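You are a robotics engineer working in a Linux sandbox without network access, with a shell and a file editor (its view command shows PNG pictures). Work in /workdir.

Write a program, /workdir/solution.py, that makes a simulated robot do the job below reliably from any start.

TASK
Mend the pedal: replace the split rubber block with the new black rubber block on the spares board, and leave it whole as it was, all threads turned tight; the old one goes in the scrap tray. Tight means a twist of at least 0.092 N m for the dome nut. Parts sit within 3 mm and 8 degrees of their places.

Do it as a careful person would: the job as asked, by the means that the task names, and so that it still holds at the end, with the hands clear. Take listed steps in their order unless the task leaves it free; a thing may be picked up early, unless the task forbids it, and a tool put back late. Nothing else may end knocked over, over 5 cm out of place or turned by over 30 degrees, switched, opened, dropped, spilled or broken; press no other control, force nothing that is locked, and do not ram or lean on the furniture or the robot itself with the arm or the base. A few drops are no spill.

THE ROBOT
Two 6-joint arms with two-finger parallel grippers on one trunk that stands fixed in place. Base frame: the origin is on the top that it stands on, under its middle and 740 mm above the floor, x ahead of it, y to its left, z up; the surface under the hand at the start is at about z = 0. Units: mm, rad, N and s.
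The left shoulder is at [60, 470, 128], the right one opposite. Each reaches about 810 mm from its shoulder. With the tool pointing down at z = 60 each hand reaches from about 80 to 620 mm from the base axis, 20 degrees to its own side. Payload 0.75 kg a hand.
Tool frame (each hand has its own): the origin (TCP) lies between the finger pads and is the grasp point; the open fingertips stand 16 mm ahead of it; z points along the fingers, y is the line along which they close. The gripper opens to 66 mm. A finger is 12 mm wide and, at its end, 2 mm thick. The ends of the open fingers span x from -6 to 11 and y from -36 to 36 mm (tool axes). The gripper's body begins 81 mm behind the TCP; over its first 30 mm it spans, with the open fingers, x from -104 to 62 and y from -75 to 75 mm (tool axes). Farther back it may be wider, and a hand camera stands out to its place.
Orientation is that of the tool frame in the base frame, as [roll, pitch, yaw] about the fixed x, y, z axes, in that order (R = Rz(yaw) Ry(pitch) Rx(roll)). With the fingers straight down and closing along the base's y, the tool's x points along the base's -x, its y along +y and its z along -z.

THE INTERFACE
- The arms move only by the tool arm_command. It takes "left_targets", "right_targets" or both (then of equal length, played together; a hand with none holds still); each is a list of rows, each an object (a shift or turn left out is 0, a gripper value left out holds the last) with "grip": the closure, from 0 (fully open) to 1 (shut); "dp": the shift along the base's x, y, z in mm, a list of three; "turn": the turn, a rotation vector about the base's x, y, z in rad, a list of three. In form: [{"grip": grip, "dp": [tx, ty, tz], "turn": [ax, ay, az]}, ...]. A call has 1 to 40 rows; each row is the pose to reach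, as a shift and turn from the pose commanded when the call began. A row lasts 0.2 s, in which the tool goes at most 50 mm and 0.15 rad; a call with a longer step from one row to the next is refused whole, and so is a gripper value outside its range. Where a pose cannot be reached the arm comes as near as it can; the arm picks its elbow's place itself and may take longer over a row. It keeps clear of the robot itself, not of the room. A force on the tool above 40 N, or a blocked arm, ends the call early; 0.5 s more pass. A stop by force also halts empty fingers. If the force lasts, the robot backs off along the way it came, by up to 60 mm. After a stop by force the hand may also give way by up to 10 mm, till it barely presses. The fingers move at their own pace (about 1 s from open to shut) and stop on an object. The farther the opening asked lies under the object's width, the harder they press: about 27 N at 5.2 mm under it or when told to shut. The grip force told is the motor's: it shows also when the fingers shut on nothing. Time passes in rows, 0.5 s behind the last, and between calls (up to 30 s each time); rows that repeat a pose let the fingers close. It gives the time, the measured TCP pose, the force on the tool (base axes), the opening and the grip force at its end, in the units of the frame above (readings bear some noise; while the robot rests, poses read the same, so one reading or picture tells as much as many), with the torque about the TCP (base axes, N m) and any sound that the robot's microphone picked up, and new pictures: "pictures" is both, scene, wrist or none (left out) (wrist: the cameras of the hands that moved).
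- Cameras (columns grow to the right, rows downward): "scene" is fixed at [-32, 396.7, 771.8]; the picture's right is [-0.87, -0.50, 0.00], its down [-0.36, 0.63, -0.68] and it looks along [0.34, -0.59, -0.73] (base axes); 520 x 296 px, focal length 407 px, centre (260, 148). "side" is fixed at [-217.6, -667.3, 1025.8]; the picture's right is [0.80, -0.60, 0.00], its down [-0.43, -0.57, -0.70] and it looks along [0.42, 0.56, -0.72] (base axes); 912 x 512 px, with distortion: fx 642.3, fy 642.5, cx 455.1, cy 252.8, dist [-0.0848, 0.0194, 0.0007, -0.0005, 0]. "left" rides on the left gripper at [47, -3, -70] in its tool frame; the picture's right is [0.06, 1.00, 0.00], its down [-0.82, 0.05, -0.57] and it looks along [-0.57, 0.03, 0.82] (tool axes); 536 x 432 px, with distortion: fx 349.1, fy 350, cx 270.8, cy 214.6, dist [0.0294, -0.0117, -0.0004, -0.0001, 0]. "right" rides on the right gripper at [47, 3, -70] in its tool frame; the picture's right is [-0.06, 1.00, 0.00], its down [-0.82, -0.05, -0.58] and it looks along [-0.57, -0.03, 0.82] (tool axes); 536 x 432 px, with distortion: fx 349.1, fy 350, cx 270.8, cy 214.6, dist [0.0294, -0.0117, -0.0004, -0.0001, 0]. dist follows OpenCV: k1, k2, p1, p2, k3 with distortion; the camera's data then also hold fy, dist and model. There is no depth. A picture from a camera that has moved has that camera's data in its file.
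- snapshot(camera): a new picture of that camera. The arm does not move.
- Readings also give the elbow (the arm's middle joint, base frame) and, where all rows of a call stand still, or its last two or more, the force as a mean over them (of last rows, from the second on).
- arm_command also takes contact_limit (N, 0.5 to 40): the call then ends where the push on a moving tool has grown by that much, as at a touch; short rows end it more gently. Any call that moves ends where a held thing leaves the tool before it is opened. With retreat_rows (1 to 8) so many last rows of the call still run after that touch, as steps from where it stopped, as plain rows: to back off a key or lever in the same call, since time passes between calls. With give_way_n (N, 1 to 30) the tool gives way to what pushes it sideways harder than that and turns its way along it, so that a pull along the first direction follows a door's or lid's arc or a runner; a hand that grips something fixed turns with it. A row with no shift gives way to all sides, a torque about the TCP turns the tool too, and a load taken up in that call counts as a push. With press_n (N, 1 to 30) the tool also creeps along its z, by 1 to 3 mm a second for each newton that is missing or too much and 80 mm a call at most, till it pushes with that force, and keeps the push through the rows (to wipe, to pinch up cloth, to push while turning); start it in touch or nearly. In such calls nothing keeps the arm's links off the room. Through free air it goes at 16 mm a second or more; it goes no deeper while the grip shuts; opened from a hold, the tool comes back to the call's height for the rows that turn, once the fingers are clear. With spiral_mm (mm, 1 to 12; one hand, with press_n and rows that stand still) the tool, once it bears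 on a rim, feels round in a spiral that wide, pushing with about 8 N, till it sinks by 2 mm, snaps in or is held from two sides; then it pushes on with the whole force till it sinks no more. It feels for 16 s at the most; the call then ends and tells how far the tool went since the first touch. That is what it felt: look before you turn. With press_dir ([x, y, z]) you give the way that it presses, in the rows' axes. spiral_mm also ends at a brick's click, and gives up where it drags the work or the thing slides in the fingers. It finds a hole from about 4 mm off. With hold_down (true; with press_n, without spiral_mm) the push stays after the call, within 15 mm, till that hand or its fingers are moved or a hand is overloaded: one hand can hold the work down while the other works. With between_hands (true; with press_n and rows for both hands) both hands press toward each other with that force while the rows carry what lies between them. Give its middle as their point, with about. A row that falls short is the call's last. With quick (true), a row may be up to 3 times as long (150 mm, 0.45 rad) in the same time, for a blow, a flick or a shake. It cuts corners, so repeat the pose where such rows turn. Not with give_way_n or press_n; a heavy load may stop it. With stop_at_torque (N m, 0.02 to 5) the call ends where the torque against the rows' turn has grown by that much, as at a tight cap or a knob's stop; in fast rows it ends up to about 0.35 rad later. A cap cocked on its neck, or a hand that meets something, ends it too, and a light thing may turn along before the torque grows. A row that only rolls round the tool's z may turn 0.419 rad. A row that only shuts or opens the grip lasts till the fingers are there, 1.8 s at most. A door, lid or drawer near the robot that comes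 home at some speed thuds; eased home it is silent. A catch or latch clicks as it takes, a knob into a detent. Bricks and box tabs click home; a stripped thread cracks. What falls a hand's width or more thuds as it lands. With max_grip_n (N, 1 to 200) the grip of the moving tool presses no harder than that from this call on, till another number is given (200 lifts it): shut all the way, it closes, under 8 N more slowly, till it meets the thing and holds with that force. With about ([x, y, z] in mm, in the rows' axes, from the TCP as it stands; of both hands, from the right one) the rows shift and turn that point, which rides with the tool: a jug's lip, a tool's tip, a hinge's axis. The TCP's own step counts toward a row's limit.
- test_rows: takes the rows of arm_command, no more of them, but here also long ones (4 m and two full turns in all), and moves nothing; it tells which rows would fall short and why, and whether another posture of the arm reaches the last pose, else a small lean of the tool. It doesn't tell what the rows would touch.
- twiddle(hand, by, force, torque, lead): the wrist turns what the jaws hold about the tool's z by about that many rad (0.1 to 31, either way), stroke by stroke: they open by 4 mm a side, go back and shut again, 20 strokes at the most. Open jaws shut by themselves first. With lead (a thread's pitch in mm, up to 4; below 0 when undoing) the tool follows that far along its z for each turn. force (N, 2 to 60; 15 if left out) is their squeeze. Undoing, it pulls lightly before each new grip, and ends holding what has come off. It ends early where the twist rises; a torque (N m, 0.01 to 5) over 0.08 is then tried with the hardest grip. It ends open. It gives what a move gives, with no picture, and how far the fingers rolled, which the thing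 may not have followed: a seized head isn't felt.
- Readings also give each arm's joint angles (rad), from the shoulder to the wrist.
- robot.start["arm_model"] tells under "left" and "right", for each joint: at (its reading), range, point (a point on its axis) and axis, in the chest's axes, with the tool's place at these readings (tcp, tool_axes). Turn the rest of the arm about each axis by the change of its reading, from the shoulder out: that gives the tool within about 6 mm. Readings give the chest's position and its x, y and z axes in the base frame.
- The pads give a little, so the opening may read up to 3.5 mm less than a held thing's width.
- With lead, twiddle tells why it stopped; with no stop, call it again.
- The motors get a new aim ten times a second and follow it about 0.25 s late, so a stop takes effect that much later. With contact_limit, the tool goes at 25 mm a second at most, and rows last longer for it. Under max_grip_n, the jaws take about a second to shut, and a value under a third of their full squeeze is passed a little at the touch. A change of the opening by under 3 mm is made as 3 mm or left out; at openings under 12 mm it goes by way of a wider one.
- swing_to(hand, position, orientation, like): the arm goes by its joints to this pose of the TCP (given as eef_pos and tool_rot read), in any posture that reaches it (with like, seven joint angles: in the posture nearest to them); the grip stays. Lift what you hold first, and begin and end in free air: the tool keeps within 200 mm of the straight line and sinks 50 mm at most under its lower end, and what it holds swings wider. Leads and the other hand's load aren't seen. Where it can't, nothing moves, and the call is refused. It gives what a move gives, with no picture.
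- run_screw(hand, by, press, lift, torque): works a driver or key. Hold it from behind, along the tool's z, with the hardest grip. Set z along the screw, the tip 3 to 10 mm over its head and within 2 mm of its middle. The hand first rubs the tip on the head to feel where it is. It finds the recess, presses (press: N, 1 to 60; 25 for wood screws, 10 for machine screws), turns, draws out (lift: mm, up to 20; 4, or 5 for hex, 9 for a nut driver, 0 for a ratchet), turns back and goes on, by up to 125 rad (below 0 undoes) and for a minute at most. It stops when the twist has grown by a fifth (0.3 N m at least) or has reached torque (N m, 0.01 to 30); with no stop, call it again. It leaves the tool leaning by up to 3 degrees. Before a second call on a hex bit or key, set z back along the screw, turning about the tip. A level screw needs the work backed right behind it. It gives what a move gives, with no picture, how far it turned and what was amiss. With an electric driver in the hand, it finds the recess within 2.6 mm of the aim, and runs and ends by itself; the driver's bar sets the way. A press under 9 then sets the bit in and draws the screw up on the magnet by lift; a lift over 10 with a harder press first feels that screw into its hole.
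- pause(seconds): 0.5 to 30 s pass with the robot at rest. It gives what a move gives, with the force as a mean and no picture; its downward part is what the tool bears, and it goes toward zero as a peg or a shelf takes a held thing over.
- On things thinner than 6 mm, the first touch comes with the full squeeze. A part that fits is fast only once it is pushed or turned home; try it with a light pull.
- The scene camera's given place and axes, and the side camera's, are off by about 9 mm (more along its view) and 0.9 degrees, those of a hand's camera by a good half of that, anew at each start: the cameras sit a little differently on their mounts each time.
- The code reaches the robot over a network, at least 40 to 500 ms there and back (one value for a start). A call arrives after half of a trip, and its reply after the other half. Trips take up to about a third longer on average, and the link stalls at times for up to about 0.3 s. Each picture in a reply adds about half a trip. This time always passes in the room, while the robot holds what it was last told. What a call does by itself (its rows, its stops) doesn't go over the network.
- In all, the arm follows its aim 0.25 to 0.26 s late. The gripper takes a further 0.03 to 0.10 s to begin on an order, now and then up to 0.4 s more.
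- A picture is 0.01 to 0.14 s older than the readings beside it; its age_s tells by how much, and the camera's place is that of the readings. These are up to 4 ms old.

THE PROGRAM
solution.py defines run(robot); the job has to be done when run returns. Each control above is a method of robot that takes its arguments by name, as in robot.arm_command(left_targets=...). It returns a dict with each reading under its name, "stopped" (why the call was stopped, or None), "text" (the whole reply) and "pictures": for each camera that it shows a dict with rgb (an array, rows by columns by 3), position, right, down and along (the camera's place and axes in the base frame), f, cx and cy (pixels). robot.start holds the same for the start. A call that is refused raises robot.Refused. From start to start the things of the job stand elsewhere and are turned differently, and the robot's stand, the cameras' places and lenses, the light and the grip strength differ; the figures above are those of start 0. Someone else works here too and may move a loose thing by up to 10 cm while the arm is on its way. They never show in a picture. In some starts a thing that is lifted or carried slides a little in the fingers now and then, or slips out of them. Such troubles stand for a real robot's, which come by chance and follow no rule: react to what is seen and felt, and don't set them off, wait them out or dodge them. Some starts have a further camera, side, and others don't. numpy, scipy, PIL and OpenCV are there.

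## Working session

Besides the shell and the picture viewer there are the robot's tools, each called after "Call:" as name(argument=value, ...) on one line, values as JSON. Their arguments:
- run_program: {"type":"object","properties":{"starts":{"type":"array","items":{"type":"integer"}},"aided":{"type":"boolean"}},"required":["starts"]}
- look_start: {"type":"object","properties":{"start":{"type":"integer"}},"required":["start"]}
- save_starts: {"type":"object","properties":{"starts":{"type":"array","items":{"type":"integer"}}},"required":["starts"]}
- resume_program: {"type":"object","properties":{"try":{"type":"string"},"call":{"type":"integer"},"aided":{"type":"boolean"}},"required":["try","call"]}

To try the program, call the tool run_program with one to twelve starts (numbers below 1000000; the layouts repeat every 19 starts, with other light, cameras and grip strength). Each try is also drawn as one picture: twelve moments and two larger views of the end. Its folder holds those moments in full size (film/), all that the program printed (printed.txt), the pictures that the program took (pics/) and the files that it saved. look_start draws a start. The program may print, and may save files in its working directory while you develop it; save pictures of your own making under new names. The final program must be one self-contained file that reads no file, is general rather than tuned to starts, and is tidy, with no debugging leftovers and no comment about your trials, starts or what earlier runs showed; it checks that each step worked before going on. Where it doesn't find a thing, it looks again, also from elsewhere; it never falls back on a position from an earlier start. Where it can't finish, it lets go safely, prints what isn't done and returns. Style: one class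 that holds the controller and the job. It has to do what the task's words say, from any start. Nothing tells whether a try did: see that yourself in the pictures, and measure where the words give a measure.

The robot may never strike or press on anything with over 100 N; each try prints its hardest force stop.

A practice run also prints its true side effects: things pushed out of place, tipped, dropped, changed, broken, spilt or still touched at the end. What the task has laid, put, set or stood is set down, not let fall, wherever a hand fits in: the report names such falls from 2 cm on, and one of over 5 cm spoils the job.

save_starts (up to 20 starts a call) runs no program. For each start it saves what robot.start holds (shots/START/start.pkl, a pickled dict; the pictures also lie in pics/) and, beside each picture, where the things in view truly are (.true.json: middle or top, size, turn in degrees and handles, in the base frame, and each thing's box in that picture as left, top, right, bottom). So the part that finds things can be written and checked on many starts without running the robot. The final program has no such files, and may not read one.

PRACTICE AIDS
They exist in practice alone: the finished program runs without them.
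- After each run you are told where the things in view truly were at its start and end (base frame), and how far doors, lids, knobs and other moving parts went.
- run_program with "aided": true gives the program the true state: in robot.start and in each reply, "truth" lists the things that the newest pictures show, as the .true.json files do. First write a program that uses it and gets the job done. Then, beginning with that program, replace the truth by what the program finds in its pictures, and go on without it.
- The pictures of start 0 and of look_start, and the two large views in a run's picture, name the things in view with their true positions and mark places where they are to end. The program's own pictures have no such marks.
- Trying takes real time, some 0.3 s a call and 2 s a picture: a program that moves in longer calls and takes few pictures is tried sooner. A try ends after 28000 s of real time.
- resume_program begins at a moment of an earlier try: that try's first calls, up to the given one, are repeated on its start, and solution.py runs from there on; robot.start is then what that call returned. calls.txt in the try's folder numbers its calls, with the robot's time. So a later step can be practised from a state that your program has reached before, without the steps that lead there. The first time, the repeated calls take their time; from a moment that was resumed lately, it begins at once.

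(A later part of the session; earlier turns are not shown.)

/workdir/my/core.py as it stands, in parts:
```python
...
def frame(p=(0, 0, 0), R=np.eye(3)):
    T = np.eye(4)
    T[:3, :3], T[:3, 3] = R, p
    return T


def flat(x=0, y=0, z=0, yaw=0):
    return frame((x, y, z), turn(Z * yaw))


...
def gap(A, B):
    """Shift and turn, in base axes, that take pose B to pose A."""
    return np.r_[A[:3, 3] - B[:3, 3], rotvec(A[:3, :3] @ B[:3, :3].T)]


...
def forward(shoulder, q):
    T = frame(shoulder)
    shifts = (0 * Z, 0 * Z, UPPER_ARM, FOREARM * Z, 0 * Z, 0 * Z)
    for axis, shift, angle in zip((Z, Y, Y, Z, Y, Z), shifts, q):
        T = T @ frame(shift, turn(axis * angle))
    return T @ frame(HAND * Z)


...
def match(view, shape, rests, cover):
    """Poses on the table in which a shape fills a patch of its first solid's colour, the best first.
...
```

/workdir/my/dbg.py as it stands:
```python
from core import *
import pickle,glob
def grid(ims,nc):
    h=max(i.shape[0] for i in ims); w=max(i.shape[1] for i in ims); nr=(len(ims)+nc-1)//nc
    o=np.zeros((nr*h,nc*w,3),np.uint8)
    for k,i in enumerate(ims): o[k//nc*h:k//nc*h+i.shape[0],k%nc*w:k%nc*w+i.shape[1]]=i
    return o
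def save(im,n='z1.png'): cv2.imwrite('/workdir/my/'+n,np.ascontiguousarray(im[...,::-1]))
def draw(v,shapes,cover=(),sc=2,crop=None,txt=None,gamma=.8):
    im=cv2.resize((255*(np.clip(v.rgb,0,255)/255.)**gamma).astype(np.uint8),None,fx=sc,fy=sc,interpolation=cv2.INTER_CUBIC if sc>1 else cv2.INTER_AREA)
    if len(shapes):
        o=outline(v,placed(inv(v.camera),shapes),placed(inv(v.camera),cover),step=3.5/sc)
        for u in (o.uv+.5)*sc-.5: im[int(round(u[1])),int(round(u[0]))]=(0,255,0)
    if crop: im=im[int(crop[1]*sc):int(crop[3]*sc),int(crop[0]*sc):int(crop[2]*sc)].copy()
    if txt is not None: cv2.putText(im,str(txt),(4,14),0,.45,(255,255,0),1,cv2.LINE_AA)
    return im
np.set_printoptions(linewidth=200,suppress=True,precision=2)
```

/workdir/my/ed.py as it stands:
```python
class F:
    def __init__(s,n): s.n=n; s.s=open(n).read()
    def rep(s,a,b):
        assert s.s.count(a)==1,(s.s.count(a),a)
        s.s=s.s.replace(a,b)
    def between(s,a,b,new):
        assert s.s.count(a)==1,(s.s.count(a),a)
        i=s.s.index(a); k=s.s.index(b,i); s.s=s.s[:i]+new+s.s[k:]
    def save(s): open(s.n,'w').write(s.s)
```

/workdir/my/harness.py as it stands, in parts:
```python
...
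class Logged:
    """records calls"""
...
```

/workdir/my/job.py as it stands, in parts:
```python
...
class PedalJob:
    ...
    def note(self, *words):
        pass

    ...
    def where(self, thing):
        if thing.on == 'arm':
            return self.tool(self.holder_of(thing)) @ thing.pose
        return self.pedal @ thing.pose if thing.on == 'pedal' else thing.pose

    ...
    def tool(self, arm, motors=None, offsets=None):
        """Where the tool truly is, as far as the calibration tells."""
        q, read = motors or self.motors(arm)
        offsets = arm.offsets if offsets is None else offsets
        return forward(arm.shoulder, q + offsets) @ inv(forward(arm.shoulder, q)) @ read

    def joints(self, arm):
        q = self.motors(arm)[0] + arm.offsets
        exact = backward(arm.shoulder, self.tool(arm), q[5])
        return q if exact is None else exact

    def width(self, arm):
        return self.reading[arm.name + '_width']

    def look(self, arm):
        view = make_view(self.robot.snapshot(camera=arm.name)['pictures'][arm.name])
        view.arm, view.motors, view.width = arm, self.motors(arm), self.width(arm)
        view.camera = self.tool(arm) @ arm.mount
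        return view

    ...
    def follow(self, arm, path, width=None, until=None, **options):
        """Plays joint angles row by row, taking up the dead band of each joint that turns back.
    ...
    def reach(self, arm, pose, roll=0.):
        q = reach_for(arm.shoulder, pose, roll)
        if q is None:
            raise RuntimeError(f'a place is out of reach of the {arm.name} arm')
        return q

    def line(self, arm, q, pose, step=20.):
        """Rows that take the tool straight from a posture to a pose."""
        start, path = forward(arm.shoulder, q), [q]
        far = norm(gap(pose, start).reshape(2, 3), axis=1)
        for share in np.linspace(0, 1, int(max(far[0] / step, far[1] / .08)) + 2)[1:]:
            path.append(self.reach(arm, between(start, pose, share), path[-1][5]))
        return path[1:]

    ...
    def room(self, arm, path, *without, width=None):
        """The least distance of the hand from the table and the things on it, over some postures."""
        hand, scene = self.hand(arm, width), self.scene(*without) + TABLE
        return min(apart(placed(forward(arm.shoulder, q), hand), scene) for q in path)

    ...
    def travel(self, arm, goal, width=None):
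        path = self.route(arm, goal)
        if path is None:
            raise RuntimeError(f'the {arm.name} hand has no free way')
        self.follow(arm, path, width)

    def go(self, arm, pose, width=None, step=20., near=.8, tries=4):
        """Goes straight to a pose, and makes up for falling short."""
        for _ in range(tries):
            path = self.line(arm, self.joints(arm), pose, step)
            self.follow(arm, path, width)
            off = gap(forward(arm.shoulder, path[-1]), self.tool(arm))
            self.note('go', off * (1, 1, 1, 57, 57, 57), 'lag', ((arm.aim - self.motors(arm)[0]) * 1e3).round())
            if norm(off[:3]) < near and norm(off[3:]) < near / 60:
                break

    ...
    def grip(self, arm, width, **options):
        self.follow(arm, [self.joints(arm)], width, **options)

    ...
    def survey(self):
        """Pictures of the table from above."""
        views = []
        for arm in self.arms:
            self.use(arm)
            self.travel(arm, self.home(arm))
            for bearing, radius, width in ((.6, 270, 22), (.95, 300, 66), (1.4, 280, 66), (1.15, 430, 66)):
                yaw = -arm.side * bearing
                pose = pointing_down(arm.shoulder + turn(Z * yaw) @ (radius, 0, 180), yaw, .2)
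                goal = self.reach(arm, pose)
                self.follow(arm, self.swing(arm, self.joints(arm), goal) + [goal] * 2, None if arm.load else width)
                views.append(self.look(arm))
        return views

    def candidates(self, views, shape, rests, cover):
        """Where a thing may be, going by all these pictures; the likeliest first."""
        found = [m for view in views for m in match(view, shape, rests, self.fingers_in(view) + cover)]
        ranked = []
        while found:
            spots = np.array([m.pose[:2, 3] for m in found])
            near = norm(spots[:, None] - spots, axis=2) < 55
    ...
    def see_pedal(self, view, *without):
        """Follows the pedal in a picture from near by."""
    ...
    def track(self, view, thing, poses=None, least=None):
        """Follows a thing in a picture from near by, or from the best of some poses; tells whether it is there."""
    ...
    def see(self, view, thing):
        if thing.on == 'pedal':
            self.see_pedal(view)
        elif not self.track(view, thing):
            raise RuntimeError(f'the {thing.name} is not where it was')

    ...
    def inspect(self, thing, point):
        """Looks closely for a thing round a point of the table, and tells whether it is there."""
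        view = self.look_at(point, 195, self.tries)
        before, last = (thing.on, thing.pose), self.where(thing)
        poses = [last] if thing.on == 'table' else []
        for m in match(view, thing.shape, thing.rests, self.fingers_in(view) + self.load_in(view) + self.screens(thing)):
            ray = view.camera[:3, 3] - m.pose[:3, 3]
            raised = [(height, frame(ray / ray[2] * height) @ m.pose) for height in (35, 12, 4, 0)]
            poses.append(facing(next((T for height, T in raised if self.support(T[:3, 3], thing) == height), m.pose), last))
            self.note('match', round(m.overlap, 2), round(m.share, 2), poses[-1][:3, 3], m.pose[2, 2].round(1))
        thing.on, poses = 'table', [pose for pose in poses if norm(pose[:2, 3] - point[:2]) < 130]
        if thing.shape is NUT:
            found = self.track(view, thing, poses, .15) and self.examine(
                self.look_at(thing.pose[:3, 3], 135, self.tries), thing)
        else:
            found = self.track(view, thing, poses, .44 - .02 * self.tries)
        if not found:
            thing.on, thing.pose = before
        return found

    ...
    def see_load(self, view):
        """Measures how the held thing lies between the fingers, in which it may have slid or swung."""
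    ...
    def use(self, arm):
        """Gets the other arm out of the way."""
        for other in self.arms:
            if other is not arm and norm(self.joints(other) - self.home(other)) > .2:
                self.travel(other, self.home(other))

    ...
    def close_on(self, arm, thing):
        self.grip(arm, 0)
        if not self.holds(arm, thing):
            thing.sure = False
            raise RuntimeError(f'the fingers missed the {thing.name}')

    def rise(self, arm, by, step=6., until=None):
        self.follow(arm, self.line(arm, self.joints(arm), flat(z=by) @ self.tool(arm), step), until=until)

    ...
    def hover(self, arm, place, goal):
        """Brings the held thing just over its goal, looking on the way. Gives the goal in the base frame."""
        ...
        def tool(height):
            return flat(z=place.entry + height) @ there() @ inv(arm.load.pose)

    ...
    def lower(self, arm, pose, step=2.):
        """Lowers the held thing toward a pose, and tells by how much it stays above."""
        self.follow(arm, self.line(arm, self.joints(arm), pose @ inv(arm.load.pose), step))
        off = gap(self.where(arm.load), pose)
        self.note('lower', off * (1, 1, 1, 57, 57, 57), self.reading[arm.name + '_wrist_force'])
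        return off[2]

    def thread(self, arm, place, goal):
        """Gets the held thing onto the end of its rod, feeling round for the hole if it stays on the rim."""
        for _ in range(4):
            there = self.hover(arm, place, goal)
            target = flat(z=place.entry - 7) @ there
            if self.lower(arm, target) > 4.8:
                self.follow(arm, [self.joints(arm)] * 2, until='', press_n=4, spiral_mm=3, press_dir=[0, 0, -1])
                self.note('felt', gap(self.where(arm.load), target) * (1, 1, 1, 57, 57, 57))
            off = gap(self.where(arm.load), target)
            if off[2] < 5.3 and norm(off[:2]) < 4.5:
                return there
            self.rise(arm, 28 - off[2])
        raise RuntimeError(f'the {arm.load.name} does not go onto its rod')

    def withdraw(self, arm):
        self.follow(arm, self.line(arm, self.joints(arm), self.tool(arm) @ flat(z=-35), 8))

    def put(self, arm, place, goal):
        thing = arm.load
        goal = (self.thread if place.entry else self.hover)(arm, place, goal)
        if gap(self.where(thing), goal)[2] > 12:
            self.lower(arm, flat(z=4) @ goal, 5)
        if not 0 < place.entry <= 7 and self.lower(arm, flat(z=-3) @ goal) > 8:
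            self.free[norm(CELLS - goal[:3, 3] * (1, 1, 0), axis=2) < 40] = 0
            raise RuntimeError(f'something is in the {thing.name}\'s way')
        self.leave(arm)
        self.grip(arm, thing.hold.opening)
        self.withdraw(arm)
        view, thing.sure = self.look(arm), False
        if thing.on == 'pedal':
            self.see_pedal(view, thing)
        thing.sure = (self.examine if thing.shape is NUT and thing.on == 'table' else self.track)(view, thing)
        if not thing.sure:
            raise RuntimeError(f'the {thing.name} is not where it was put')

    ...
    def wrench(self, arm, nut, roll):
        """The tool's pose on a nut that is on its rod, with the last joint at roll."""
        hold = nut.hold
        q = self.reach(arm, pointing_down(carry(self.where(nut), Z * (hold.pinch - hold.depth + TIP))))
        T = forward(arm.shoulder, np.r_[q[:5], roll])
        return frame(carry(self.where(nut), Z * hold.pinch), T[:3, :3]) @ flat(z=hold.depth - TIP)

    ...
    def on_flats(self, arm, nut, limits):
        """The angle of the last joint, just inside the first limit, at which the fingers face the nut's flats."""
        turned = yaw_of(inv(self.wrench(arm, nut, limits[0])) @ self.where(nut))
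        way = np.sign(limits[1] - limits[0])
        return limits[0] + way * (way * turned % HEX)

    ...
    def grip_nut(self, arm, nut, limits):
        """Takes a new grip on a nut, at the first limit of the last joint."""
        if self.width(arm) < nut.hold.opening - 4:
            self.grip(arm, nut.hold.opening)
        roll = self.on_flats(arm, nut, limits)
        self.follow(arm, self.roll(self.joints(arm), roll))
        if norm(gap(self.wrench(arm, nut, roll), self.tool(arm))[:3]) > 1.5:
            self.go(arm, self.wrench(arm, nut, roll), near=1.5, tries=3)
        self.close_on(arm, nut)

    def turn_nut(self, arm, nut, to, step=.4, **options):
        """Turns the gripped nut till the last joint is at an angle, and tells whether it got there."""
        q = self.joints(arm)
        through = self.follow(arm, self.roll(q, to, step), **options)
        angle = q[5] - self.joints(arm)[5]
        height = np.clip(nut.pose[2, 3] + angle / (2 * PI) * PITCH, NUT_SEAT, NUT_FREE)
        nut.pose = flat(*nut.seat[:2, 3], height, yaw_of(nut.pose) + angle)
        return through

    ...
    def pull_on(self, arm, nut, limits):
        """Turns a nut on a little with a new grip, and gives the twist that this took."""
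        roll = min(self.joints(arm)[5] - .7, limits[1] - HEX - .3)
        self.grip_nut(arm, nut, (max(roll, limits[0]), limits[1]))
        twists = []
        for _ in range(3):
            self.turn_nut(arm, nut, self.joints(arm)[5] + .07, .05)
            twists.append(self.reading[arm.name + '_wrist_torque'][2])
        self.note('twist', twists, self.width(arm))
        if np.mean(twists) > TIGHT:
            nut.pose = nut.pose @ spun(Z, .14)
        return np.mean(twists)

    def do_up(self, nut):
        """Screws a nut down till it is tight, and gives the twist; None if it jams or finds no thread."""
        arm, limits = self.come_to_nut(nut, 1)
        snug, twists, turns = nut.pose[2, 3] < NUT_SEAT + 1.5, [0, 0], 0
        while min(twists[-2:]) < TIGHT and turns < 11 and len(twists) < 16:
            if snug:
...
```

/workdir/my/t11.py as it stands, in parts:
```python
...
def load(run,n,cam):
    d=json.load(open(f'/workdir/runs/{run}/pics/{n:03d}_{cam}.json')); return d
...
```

View /workdir/my/z1.png

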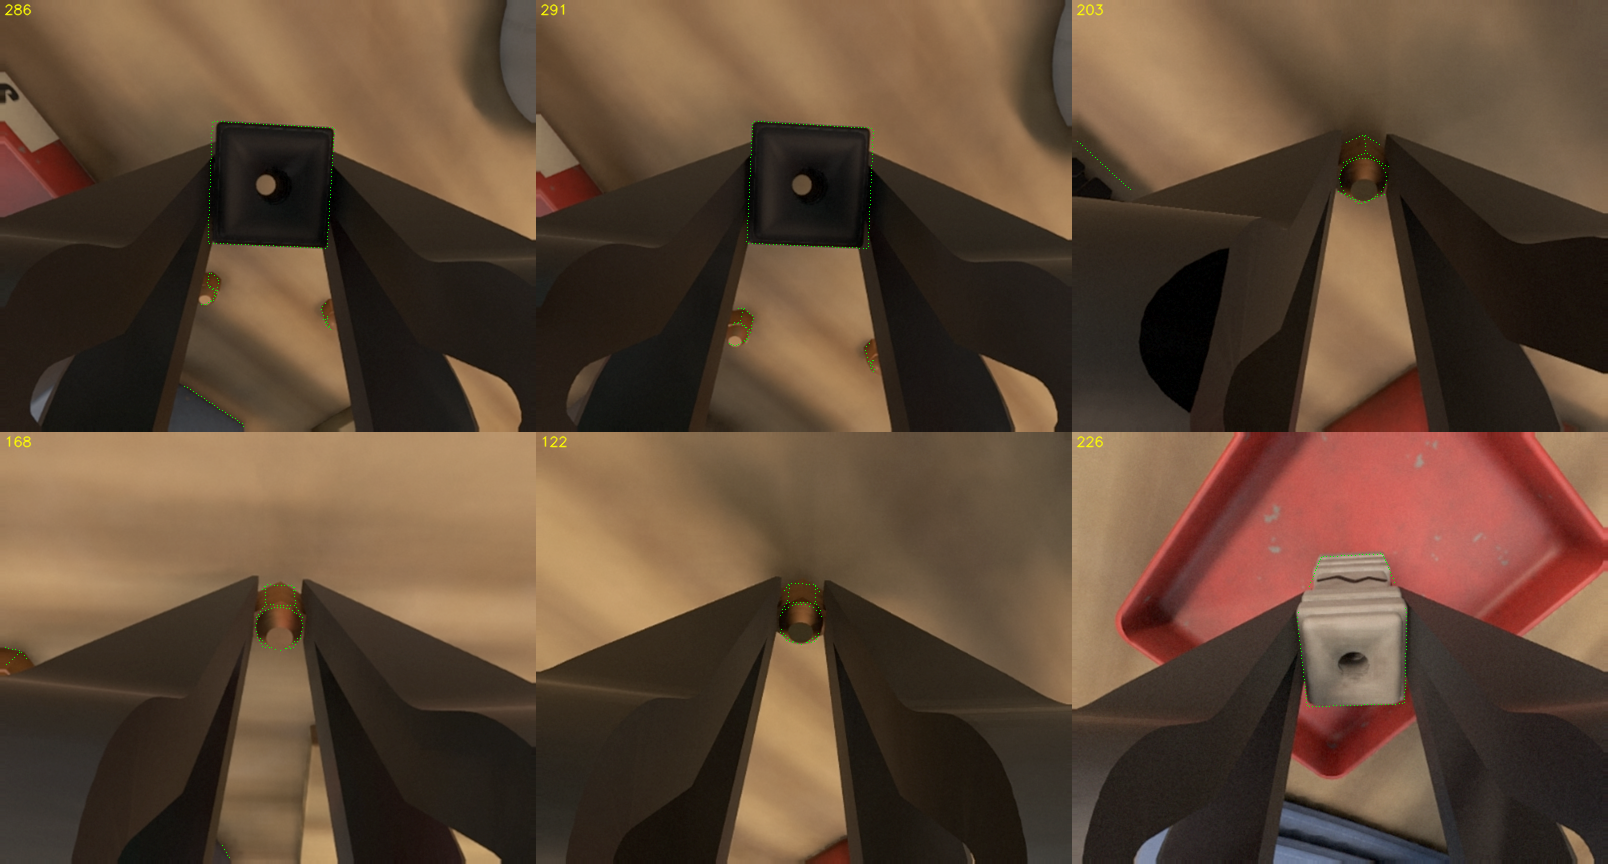

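```bash
cd /workdir/my; cat > /tmp/e.py <<'E'
from ed import F
f=F('job.py')
f.rep("""        self.use(arm)
        if norm(gap(self.tool(arm), tool(22))[:3]) > 15:
            self.travel(arm, self.reach(arm, tool(22)))
        for height, near in ((22, 2), (5, .7), (5, .7), (5, .7)):
            self.go(arm, tool(height), near=near, step=8)
            view = self.look(arm)
            self.see_load(view)
            if place.base:
                self.see(view, place.base)
""","""        self.use(arm)
        aside = frame(tool(22)[:3, 0] * (-25, -25, 0)) @ tool(22)
        hides_rod = place.entry > 20 and self.room(arm, [self.reach(arm, aside)]) > 9
        start = aside if hides_rod else tool(22)
        if norm(gap(self.tool(arm), start)[:3]) > 40:
            self.travel(arm, self.reach(arm, start))
        if hides_rod:
            self.go(arm, aside, near=3, step=8, tries=2)
            self.see_pedal(self.look(arm))
        for height, near in ((22, 2), (5, .7), (5, .7), (5, .7)):
            self.go(arm, tool(height), near=near, step=8)
            view = self.look(arm)
            self.see_load(view)
            if place.base and not hides_rod:
                self.see(view, place.base)
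""")
f.between("    def thread(self","    def withdraw(",'''    def thread(self, arm, place, goal):
        """Gets the held thing onto the end of its rod, feeling round for the hole if it stays on the rim."""
        depth = 13 if place.entry > 20 else 7
        for _ in range(4):
            there = self.hover(arm, place, goal)
            target, sank = flat(z=place.entry - depth) @ there, False
            if self.lower(arm, target) > depth / 2 + 1.3:
                self.follow(arm, [self.joints(arm)] * 2, until='', press_n=4, spiral_mm=3, press_dir=[0, 0, -1])
                sank = 'it sank' in (self.reading['stopped'] or '')
                self.note('felt', gap(self.where(arm.load), target) * (1, 1, 1, 57, 57, 57))
            off = gap(self.where(arm.load), target)
            if off[2] < depth / 2 + (3.5 if sank else 2) and norm(off[:2]) < 4.5:
                return there
            self.rise(arm, 21 + depth - off[2])
        raise RuntimeError(f'the {arm.load.name} does not go onto its rod')

''')
f.rep("""        if gap(self.where(thing), goal)[2] > 12:
            self.lower(arm, flat(z=4) @ goal, 5)
        if not 0 < place.entry <= 7 and self.lower(arm, flat(z=-3) @ goal) > 8:
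""","""        blocked = gap(self.where(thing), goal)[2] > 12 and self.lower(arm, flat(z=4) @ goal, 5) > 25
        if blocked or not 0 < place.entry <= 7 and self.lower(arm, flat(z=-3) @ goal) > 8:
""")
f.save()
E
PYTHONPATH=. python /tmp/e.py; cd ..; sed -n 552,566p runs/031_start27/log.txt | sed 's/  */ /g' | cut -c1-150; sed -n 77,106p runs/031_start27/log.txt | grep -v "^#" | cut -c1-150;  sed -n 210,315p runs/031_start2/log.txt | grep -v "^    go" | sed 's/  */ /g' | cut -c1-120 | tail -32
```

```text
STEP 8 put_on ['end plate'] after call 301 t 592.6
 grasp end plate left [ 0. -0. 0.] [ 0. 0. 19.2]
#302 arm l r40 t 601.9 p [115.8, 133.3, 145.7] F [-0.6, -0.4, 1.4] Tz 0.04 w 44.4 g 0.1 q6 -0.19 
#303 arm l r4 t 603.4 p [115.8, 132.8, 73.0] F [-0.6, -0.3, 1.4] Tz -0.01 w 44.4 g 0.0 q6 -0.183 
#304 arm l r1 t 604.3 p [115.2, 134.2, 65.9] F [0.5, -0.3, 1.6] Tz 0.0 w 44.4 g 0.0 q6 -0.19 
 go [-0.24 1.09 0.56 0.24 -0.04 0.05] lag [-2. -6. 4. -3. -0. 7.]
#305 snapshot {'camera': 'left'}
 fit end plate 0.71 187 0.88 [ 0.13 2.24 0.07 -0.04 -0.1 0.25] 1.0
#306 arm l r2 t 605.8 p [113.7, 137.4, 42.4] F [-0.5, -1.7, 1.4] Tz 0.02 w 44.4 g 0.1 q6 -0.188 
 go [ 1.22 0.11 -0.83 -0.09 -0.14 0.39] lag [-0. -5. 6. 4. -5. -7.]
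#307 snapshot {'camera': 'left'}
 OFF end plate table [119.0, 210.0, 6.0] yaw -90.0 tilt 0 err [-0.5 66.9 2.6]
 fit end plate 0.14 217 0.35 [ 0.82 0.57 0.01 -0.02 0.01 1.75] 1.0
 TROUBLE the end plate is not where it was
#308 pause {'seconds': 0.5}
STEP 1 find ['scrap tray'] after call 56 t 139.2
    match 0.88 0.88 [ 252.33 -170.2     0.  ] 1.0
    fit scrap tray 0.39 240 0.92 [ 4.69  0.21 -2.21 -0.39 -0.14 -1.49] 1.0
    match 0.89 0.84 [ 252.03 -170.92    0.  ] 1.0
    fit scrap tray 0.48 220 0.93 [ 5.32  1.35 -2.69 -0.74  0.12 -2.02] 1.0
STEP 2 find ['new block'] after call 80 t 185.9
#161 arm r r1 t 364.2 p [355.3, 8.2, 141.4] F [2.6, 4.7, 0.6] Tz -0.01 w 22.0 g 0.0 q6 2.419 
#162 arm r r1 t 365.1 p [357.2, 5.8, 148.6] F [-1.4, -3.6, -1.8] Tz 0.01 w 22.0 g 0.1 q6 2.417 
#163 arm r r1 t 366.1 p [354.7, 9.0, 136.4] F [4.5, 7.4, 4.9] Tz 0.0 w 22.0 g 0.1 q6 2.417 
#164 arm r r1 t 367.6 p [355.4, 9.1, 136.8] F [2.0, 0.8, 0.1] Tz 0.0 w 11.0 g 32.4 q6 2.417 
#165 arm r r15 t 371.3 p [356.9, 8.8, 137.6] F [2.2, 2.5, -2.0] Tz -0.03 w 11.0 g 33.0 q6 -2.801 
 undo 128.17823503837417 [2.2, 2.5, -2.0] 11.0
#166 arm r r1 t 372.3 p [355.5, 8.6, 137.6] F [0.3, 0.2, 0.0] Tz -0.04 w 22.0 g 0.0 q6 -2.813 
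#167 arm r r15 t 376.1 p [354.5, 10.0, 140.3] F [0.2, 1.3, 0.3] Tz 0.03 w 22.0 g 0.1 q6 2.429 
#168 arm r r1 t 377.1 p [355.1, 7.5, 142.1] F [-3.2, -6.2, -1.4] Tz 0.03 w 22.0 g 0.0 q6 2.445 
#169 arm r r1 t 378.0 p [356.5, 7.0, 146.4] F [-4.8, -6.9, -2.3] Tz -0.02 w 22.0 g 0.0 q6 2.433 
#170 arm r r1 t 379.0 p [355.6, 8.2, 142.9] F [-3.4, -5.7, -1.2] Tz 0.03 w 22.0 g 0.2 q6 2.431 
#171 arm r r1 t 380.5 p [355.7, 8.4, 143.2] F [-1.8, -4.7, -2.1] Tz -0.01 w 11.0 g 33.0 q6 2.431 
#172 arm r r15 t 384.2 p [356.1, 8.2, 143.9] F [-3.7, -6.6, -1.9] Tz -0.03 w 11.0 g 32.3 q6 -2.803 
 undo 129.01097762316832 [-3.7, -6.6, -1.9] 11.0
#173 arm r r1 t 385.2 p [355.7, 8.5, 143.2] F [-2.9, -3.4, -1.8] Tz -0.01 w 22.0 g 0.0 q6 -2.813 
#174 arm r r15 t 389.0 p [355.9, 9.7, 149.7] F [1.8, 2.2, 1.3] Tz -0.03 w 22.0 g 0.1 q6 2.431 
#175 arm r r1 t 389.9 p [355.3, 7.8, 138.9] F [5.0, 7.8, 1.8] Tz 0.0 w 22.0 g 0.0 q6 2.449 
#176 arm r r1 t 390.9 p [356.5, 6.7, 142.4] F [0.3, -0.7, -2.5] Tz -0.01 w 22.0 g 0.1 q6 2.436 
#177 arm r r1 t 391.9 p [356.2, 7.9, 151.0] F [-1.1, -2.0, -1.8] Tz 0.02 w 22.0 g 0.1 q6 2.436 
#178 arm r r1 t 393.4 p [355.8, 7.8, 151.8] F [1.8, 2.6, 7.1] Tz 0.0 w 11.0 g 33.0 q6 2.436 
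#179 arm r r15 t 397.1 p [355.6, 7.9, 152.4] F [-3.2, -5.0, -0.4] Tz 0.0 w 11.0 g 32.7 q6 -2.803 
 undo 129.8446932439109 [-3.2, -5.0, -0.4] 11.0
#180 arm r r1 t 398.1 p [355.8, 8.0, 153.8] F [-2.5, -4.6, -2.0] Tz 0.01 w 22.0 g 0.1 q6 -2.812 
#181 arm r r15 t 401.9 p [355.8, 9.0, 152.5] F [1.5, 1.7, 1.7] Tz -0.03 w 22.0 g 0.0 q6 2.429 
#182 arm r r1 t 402.8 p [355.7, 7.1, 142.4] F [-3.0, -3.8, -0.6] Tz 0.02 w 22.0 g 0.0 q6 2.447 
#183 arm r r1 t 404.0 p [357.4, 8.4, 143.2] F [5.8, 7.9, 2.4] Tz -0.02 w 22.0 g 0.1 q6 2.435 
#184 arm r r1 t 404.9 p [353.9, 7.9, 143.5] F [-0.5, -1.3, -1.6] Tz -0.01 w 22.0 g 0.0 q6 2.438 
#185 arm r r1 t 406.4 p [355.7, 7.6, 148.9] F [-0.7, -3.5, -3.3] Tz 0.01 w 11.0 g 33.2 q6 2.438 
#186 arm r r15 t 410.2 p [355.3, 8.0, 149.4] F [2.7, 3.4, 3.4] Tz -0.01 w 11.0 g 32.7 q6 -2.803 
 undo 130.2 [2.7, 3.4, 3.4] 11.0
#187 arm r r7 t 412.4 p [354.0, 8.8, 177.9] F [4.8, 7.3, 2.2] Tz 0.01 w 11.0 g 33.2 q6 -2.815 
 pull [-1.41 0.65 27.78 0.05 -0.03 0.02] [4.8, 7.3, 2.2] 11.0
```

```bash
cd /workdir/my; cat > t30.py <<'E'
import glob,re,sys,numpy as np
for f in sorted(sum([glob.glob(f'/workdir/runs/{a}*/log.txt') for a in sys.argv[1:]],[])):
    L=open(f).read().split('\n'); D={'l':[],'r':[]}
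    for i,l in enumerate(L):
        m=re.match(r'#\d+ arm (.) r(\d+).* p \[(.*?)\]',l)
        if m: arm=m[1]; p=np.array(m[3].split(','),float)
        m=re.match(r'    go \[(.*)\] lag \[(.*)\]',l)
        if m and 135<p[2]<205: D[arm].append(np.r_[np.array(m[2].split(),float),np.hypot(p[0]-60,abs(p[1]-(470 if arm=='l' else -470))),np.array(m[1].split(),float)[2]])
    for a,d in D.items():
        d=np.array(d); lo,hi=np.percentile(d,(8,92),axis=0)
        print(f.split('/')[-2],a,len(d),'reach',int(np.median(d[:,6])),'half',((hi-lo)/2)[:6].round(),'mid',((hi+lo)/2)[1:3].round(),'zerr rms',d[:,7].std().round(1))
E
python t30.py 031
```

```text
031_start12 l 63 reach 488 half [ 7. 26. 36. 14. 30.  9.] mid [-26.  18.] zerr rms 2.6
031_start12 r 54 reach 543 half [ 4. 27. 23.  7. 13.  8.] mid [-26. -12.] zerr rms 2.5
031_start16 l 91 reach 352 half [ 7. 19. 14.  9. 10. 14.] mid [-17.  -3.] zerr rms 1.3Traceback (most recent call last):
  File "/workdir/my/t30.py", line 10, in <module>
    d=np.array(d); lo,hi=np.percentile(d,(8,92),axis=0)
                         ~~~~~~~~~~~~~^^^^^^^^^^^^^^^^^
    return _quantile_unchecked(
        a, q, axis, out, overwrite_input, method, keepdims, weights)
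    return _ureduce(a,
                    func=_quantile_ureduce_func,
    ...<5 lines>...
                    overwrite_input=overwrite_input,
                    method=method)
    r = func(a, **kwargs)
    result = _quantile(arr,
                       quantiles=q,
    ...<2 lines>...
                       out=out,
                       weights=wgt)
    slices_having_nans = np.isnan(arr[-1, ...])
                                  ~~~^^^^^^^^^
IndexError: index -1 is out of bounds for axis 0 with size 0
```

```bash
cd /workdir/my; sed -i 's/        d=np.array(d); lo/        if not d: continue\n        d=np.array(d); lo/' t30.py; python t30.py 031; sed -n 255,300p ../runs/031_start2/log.txt | sed 's/  */ /g; s/ F .*//' | cut -c1-120 | grep -v undo
```

```text
031_start12 l 63 reach 488 half [ 7. 26. 36. 14. 30.  9.] mid [-26.  18.] zerr rms 2.6
031_start12 r 54 reach 543 half [ 4. 27. 23.  7. 13.  8.] mid [-26. -12.] zerr rms 2.5
031_start16 l 91 reach 352 half [ 7. 19. 14.  9. 10. 14.] mid [-17.  -3.] zerr rms 1.3
031_start17 l 84 reach 512 half [ 8. 30. 42. 13. 40.  8.] mid [-34.  27.] zerr rms 3.2
031_start17 r 80 reach 533 half [ 6. 31. 26. 10. 15.  7.] mid [-14.  -3.] zerr rms 3.0
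031_start19 l 77 reach 494 half [ 5. 30. 17.  8. 10.  8.] mid [-18.   5.] zerr rms 2.6
031_start19 r 45 reach 530 half [ 6. 39. 62. 14. 51.  9.] mid [-42.  44.] zerr rms 3.6
031_start2 r 148 reach 530 half [12. 29. 59. 22. 50. 26.] mid [-19.  -4.] zerr rms 2.7
031_start20 l 51 reach 434 half [ 4. 21. 13.  4.  8.  6.] mid [-23.  -4.] zerr rms 2.1
031_start20 r 48 reach 469 half [ 8. 27. 33. 16. 28.  9.] mid [-29.  21.] zerr rms 2.2
031_start27 l 102 reach 507 half [15. 23. 22. 15. 30. 17.] mid [-25.   6.] zerr rms 2.7
031_start27 r 62 reach 531 half [ 5. 40. 64.  7. 58.  9.] mid [-42.  51.] zerr rms 3.4
031_start36 l 41 reach 512 half [ 3. 23. 12.  4.  7.  5.] mid [-27.  -6.] zerr rms 2.5
031_start36 r 51 reach 533 half [ 3. 25. 16.  4.  8.  6.] mid [-29.  -9.] zerr rms 2.6
031_start44 l 71 reach 450 half [ 8. 31. 35. 12. 34.  9.] mid [-26.  22.] zerr rms 2.0
031_start44 r 42 reach 467 half [ 6. 24. 12.  4.  9.  6.] mid [-25.  -4.] zerr rms 1.9
031_start8 l 51 reach 508 half [ 4. 23. 11.  4.  8.  6.] mid [-26.  -3.] zerr rms 2.7
031_start8 r 45 reach 531 half [ 3. 24. 14.  4. 10.  8.] mid [-28.  -3.] zerr rms 2.4
#149 arm r r15 t 339.9 p [354.4, 7.7, 139.9]
#150 arm r r1 t 340.9 p [355.7, 6.6, 142.5]
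 go [ 0.1 1.5 -0.51 0.31 0.06 0.57] lag [ 1. -10. -18. -3. 1. 4.]
#151 arm r r1 t 341.9 p [356.7, 9.7, 143.9]
 go [-0.96 -1.57 -1.75 -0.59 0.36 -0.19] lag [ 1. -8. -17. 5. 6. -2.]
#152 arm r r1 t 342.8 p [355.0, 9.1, 143.6]
 go [ 0.74 -0.99 -1.56 -0.4 -0.06 0. ] lag [ 1. -6. -12. -3. 13. 4.]
#153 arm r r1 t 343.8 p [356.0, 7.3, 143.2]
#154 arm r r15 t 347.6 p [355.5, 7.4, 143.8]
#155 arm r r1 t 349.1 p [355.0, 6.9, 145.3]
#156 arm r r15 t 353.0 p [355.5, 8.0, 143.1]
#157 arm r r1 t 354.0 p [356.0, 7.5, 143.1]
#158 arm r r15 t 358.0 p [355.7, 7.6, 143.8]
#159 arm r r1 t 359.4 p [355.7, 8.2, 138.5]
#160 arm r r15 t 363.2 p [354.9, 9.4, 143.5]
#161 arm r r1 t 364.2 p [355.3, 8.2, 141.4]
 go [ 0.46 -0.09 2.24 0.05 -0.33 0.22] lag [ -0. -44. 0. -11. 5. 9.]
#162 arm r r1 t 365.1 p [357.2, 5.8, 148.6]
 go [-1.36 2.39 -4.86 0.24 0.27 0.26] lag [ 3. -44. 4. -5. -9. 0.]
#163 arm r r1 t 366.1 p [354.7, 9.0, 136.4]
 go [ 0.93 -0.98 7.23 0.28 -0.08 -0.09] lag [ 3. -29. -8. 2. -0. -2.]
#164 arm r r1 t 367.6 p [355.4, 9.1, 136.8]
#165 arm r r15 t 371.3 p [356.9, 8.8, 137.6]
#166 arm r r1 t 372.3 p [355.5, 8.6, 137.6]
#167 arm r r15 t 376.1 p [354.5, 10.0, 140.3]
#168 arm r r1 t 377.1 p [355.1, 7.5, 142.1]
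 go [0.64 0.61 2.41 0.22 0.18 0.41] lag [ -4. -4. -31. -1. 18. 0.]
#169 arm r r1 t 378.0 p [356.5, 7.0, 146.4]
 go [-0.72 1.13 -1.9 -0.15 -0.23 0.09] lag [ -2. -2. -30. 1. 15. -4.]
#170 arm r r1 t 379.0 p [355.6, 8.2, 142.9]
 go [ 0.14 -0.05 1.54 0.24 -0.23 -0.21] lag [ 5. -9. -14. -9. -1. 2.]
#171 arm r r1 t 380.5 p [355.7, 8.4, 143.2]
#172 arm r r15 t 384.2 p [356.1, 8.2, 143.9]
#173 arm r r1 t 385.2 p [355.7, 8.5, 143.2]
#174 arm r r15 t 389.0 p [355.9, 9.7, 149.7]
#175 arm r r1 t 389.9 p [355.3, 7.8, 138.9]
 go [ 0.45 0.32 6.31 0.43 -0.42 0.46] lag [ -3. -43. -2. 1. -2. 3.]
#176 arm r r1 t 390.9 p [356.5, 6.7, 142.4]
 go [-0.67 1.44 2.88 0.21 -0.29 0.12] lag [ 2. -40. -28. -5. 12. 0.]
#177 arm r r1 t 391.9 p [356.2, 7.9, 151.0]
 go [-0.44 0.31 -5.52 -0.23 0.4 -0.22] lag [ 5. -29. -14. -5. 2. 3.]
#178 arm r r1 t 393.4 p [355.8, 7.8, 151.8]
```

```bash
cd /workdir/my; cat > /tmp/e.py <<'E'
from ed import F
f=F('job.py')
f.rep("""        for _ in range(tries):
            path = self.line(arm, self.joints(arm), pose, step)
""","""        for tried in range(1, tries + 3):
            path = self.line(arm, self.joints(arm), pose, step)
""")
f.rep("""            if norm(off[:3]) < near and norm(off[3:]) < near / 60:
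""","""            if norm(off[:3]) < near and norm(off[3:]) < near / 60 or tried >= tries and norm(off[:3]) < 3.5:
""")
f.between("        if self.width(arm) < nut.hold.opening - 4:","    def turn_nut(",'''        for _ in range(3):
            if self.width(arm) < nut.hold.opening - 4:
                self.grip(arm, nut.hold.opening)
            roll = self.on_flats(arm, nut, limits)
            self.follow(arm, self.roll(self.joints(arm), roll))
            pose = self.wrench(arm, nut, roll)
            if norm(gap(pose, self.tool(arm))[:3]) > 1.5:
                self.go(arm, pose, near=1.5, tries=3)
            self.close_on(arm, nut)
            if gap(self.tool(arm), pose)[2] < 4:
                break

''')
f.rep("found = self.track(view, thing, poses, .44 - .02 * self.tries)","found = self.track(view, thing, poses, thing.hold and .44 - .02 * self.tries)")
f.save()
E
PYTHONPATH=. python /tmp/e.py; cat >> harness.py <<'E'
class Fuzz(Dev):
    """lets chosen loads fall, to practise the recovery"""
    def take(s,arm,thing):
        super().take(arm,thing); s.origin=s.tool(arm)[:3,3].copy()
    def follow(s,arm,path,width=None,until=None,**o):
        key=arm.load and (arm.load.name,s.step)
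        if key in s.drops and not o:
            for k,q in enumerate(path):
                if norm(forward(arm.shoulder,q)[:3,3]-s.origin)>s.drops[key]:
                    del s.drops[key]
                    super().follow(arm,path[:k+1]); s.note('DROP',key,s.where(arm.load)[:3,3])
                    super().follow(arm,[s.joints(arm)],arm.load.hold.across+8); super().follow(arm,[s.joints(arm)],0)
                    raise RuntimeError('practice drop')
        return super().follow(arm,path,width,until,**o)
E
cat > /workdir/solution.py <<'E'
import sys,os; sys.path.insert(0,'/workdir/my')
from harness import *
def run(robot):
    j=Fuzz(Logged(robot)); n=int(os.getcwd().split('start')[-1]); r=np.random.default_rng(n)
    lifts=[[('first dome nut',3),('second dome nut',9)],[('second dome nut',9),('first dome nut',10)],[('second dome nut',4),('first dome nut',10)]][n%3]
    j.drops={k:r.uniform(45,95) for k in lifts}
    go(j)
E
```

```text
(no output)
```

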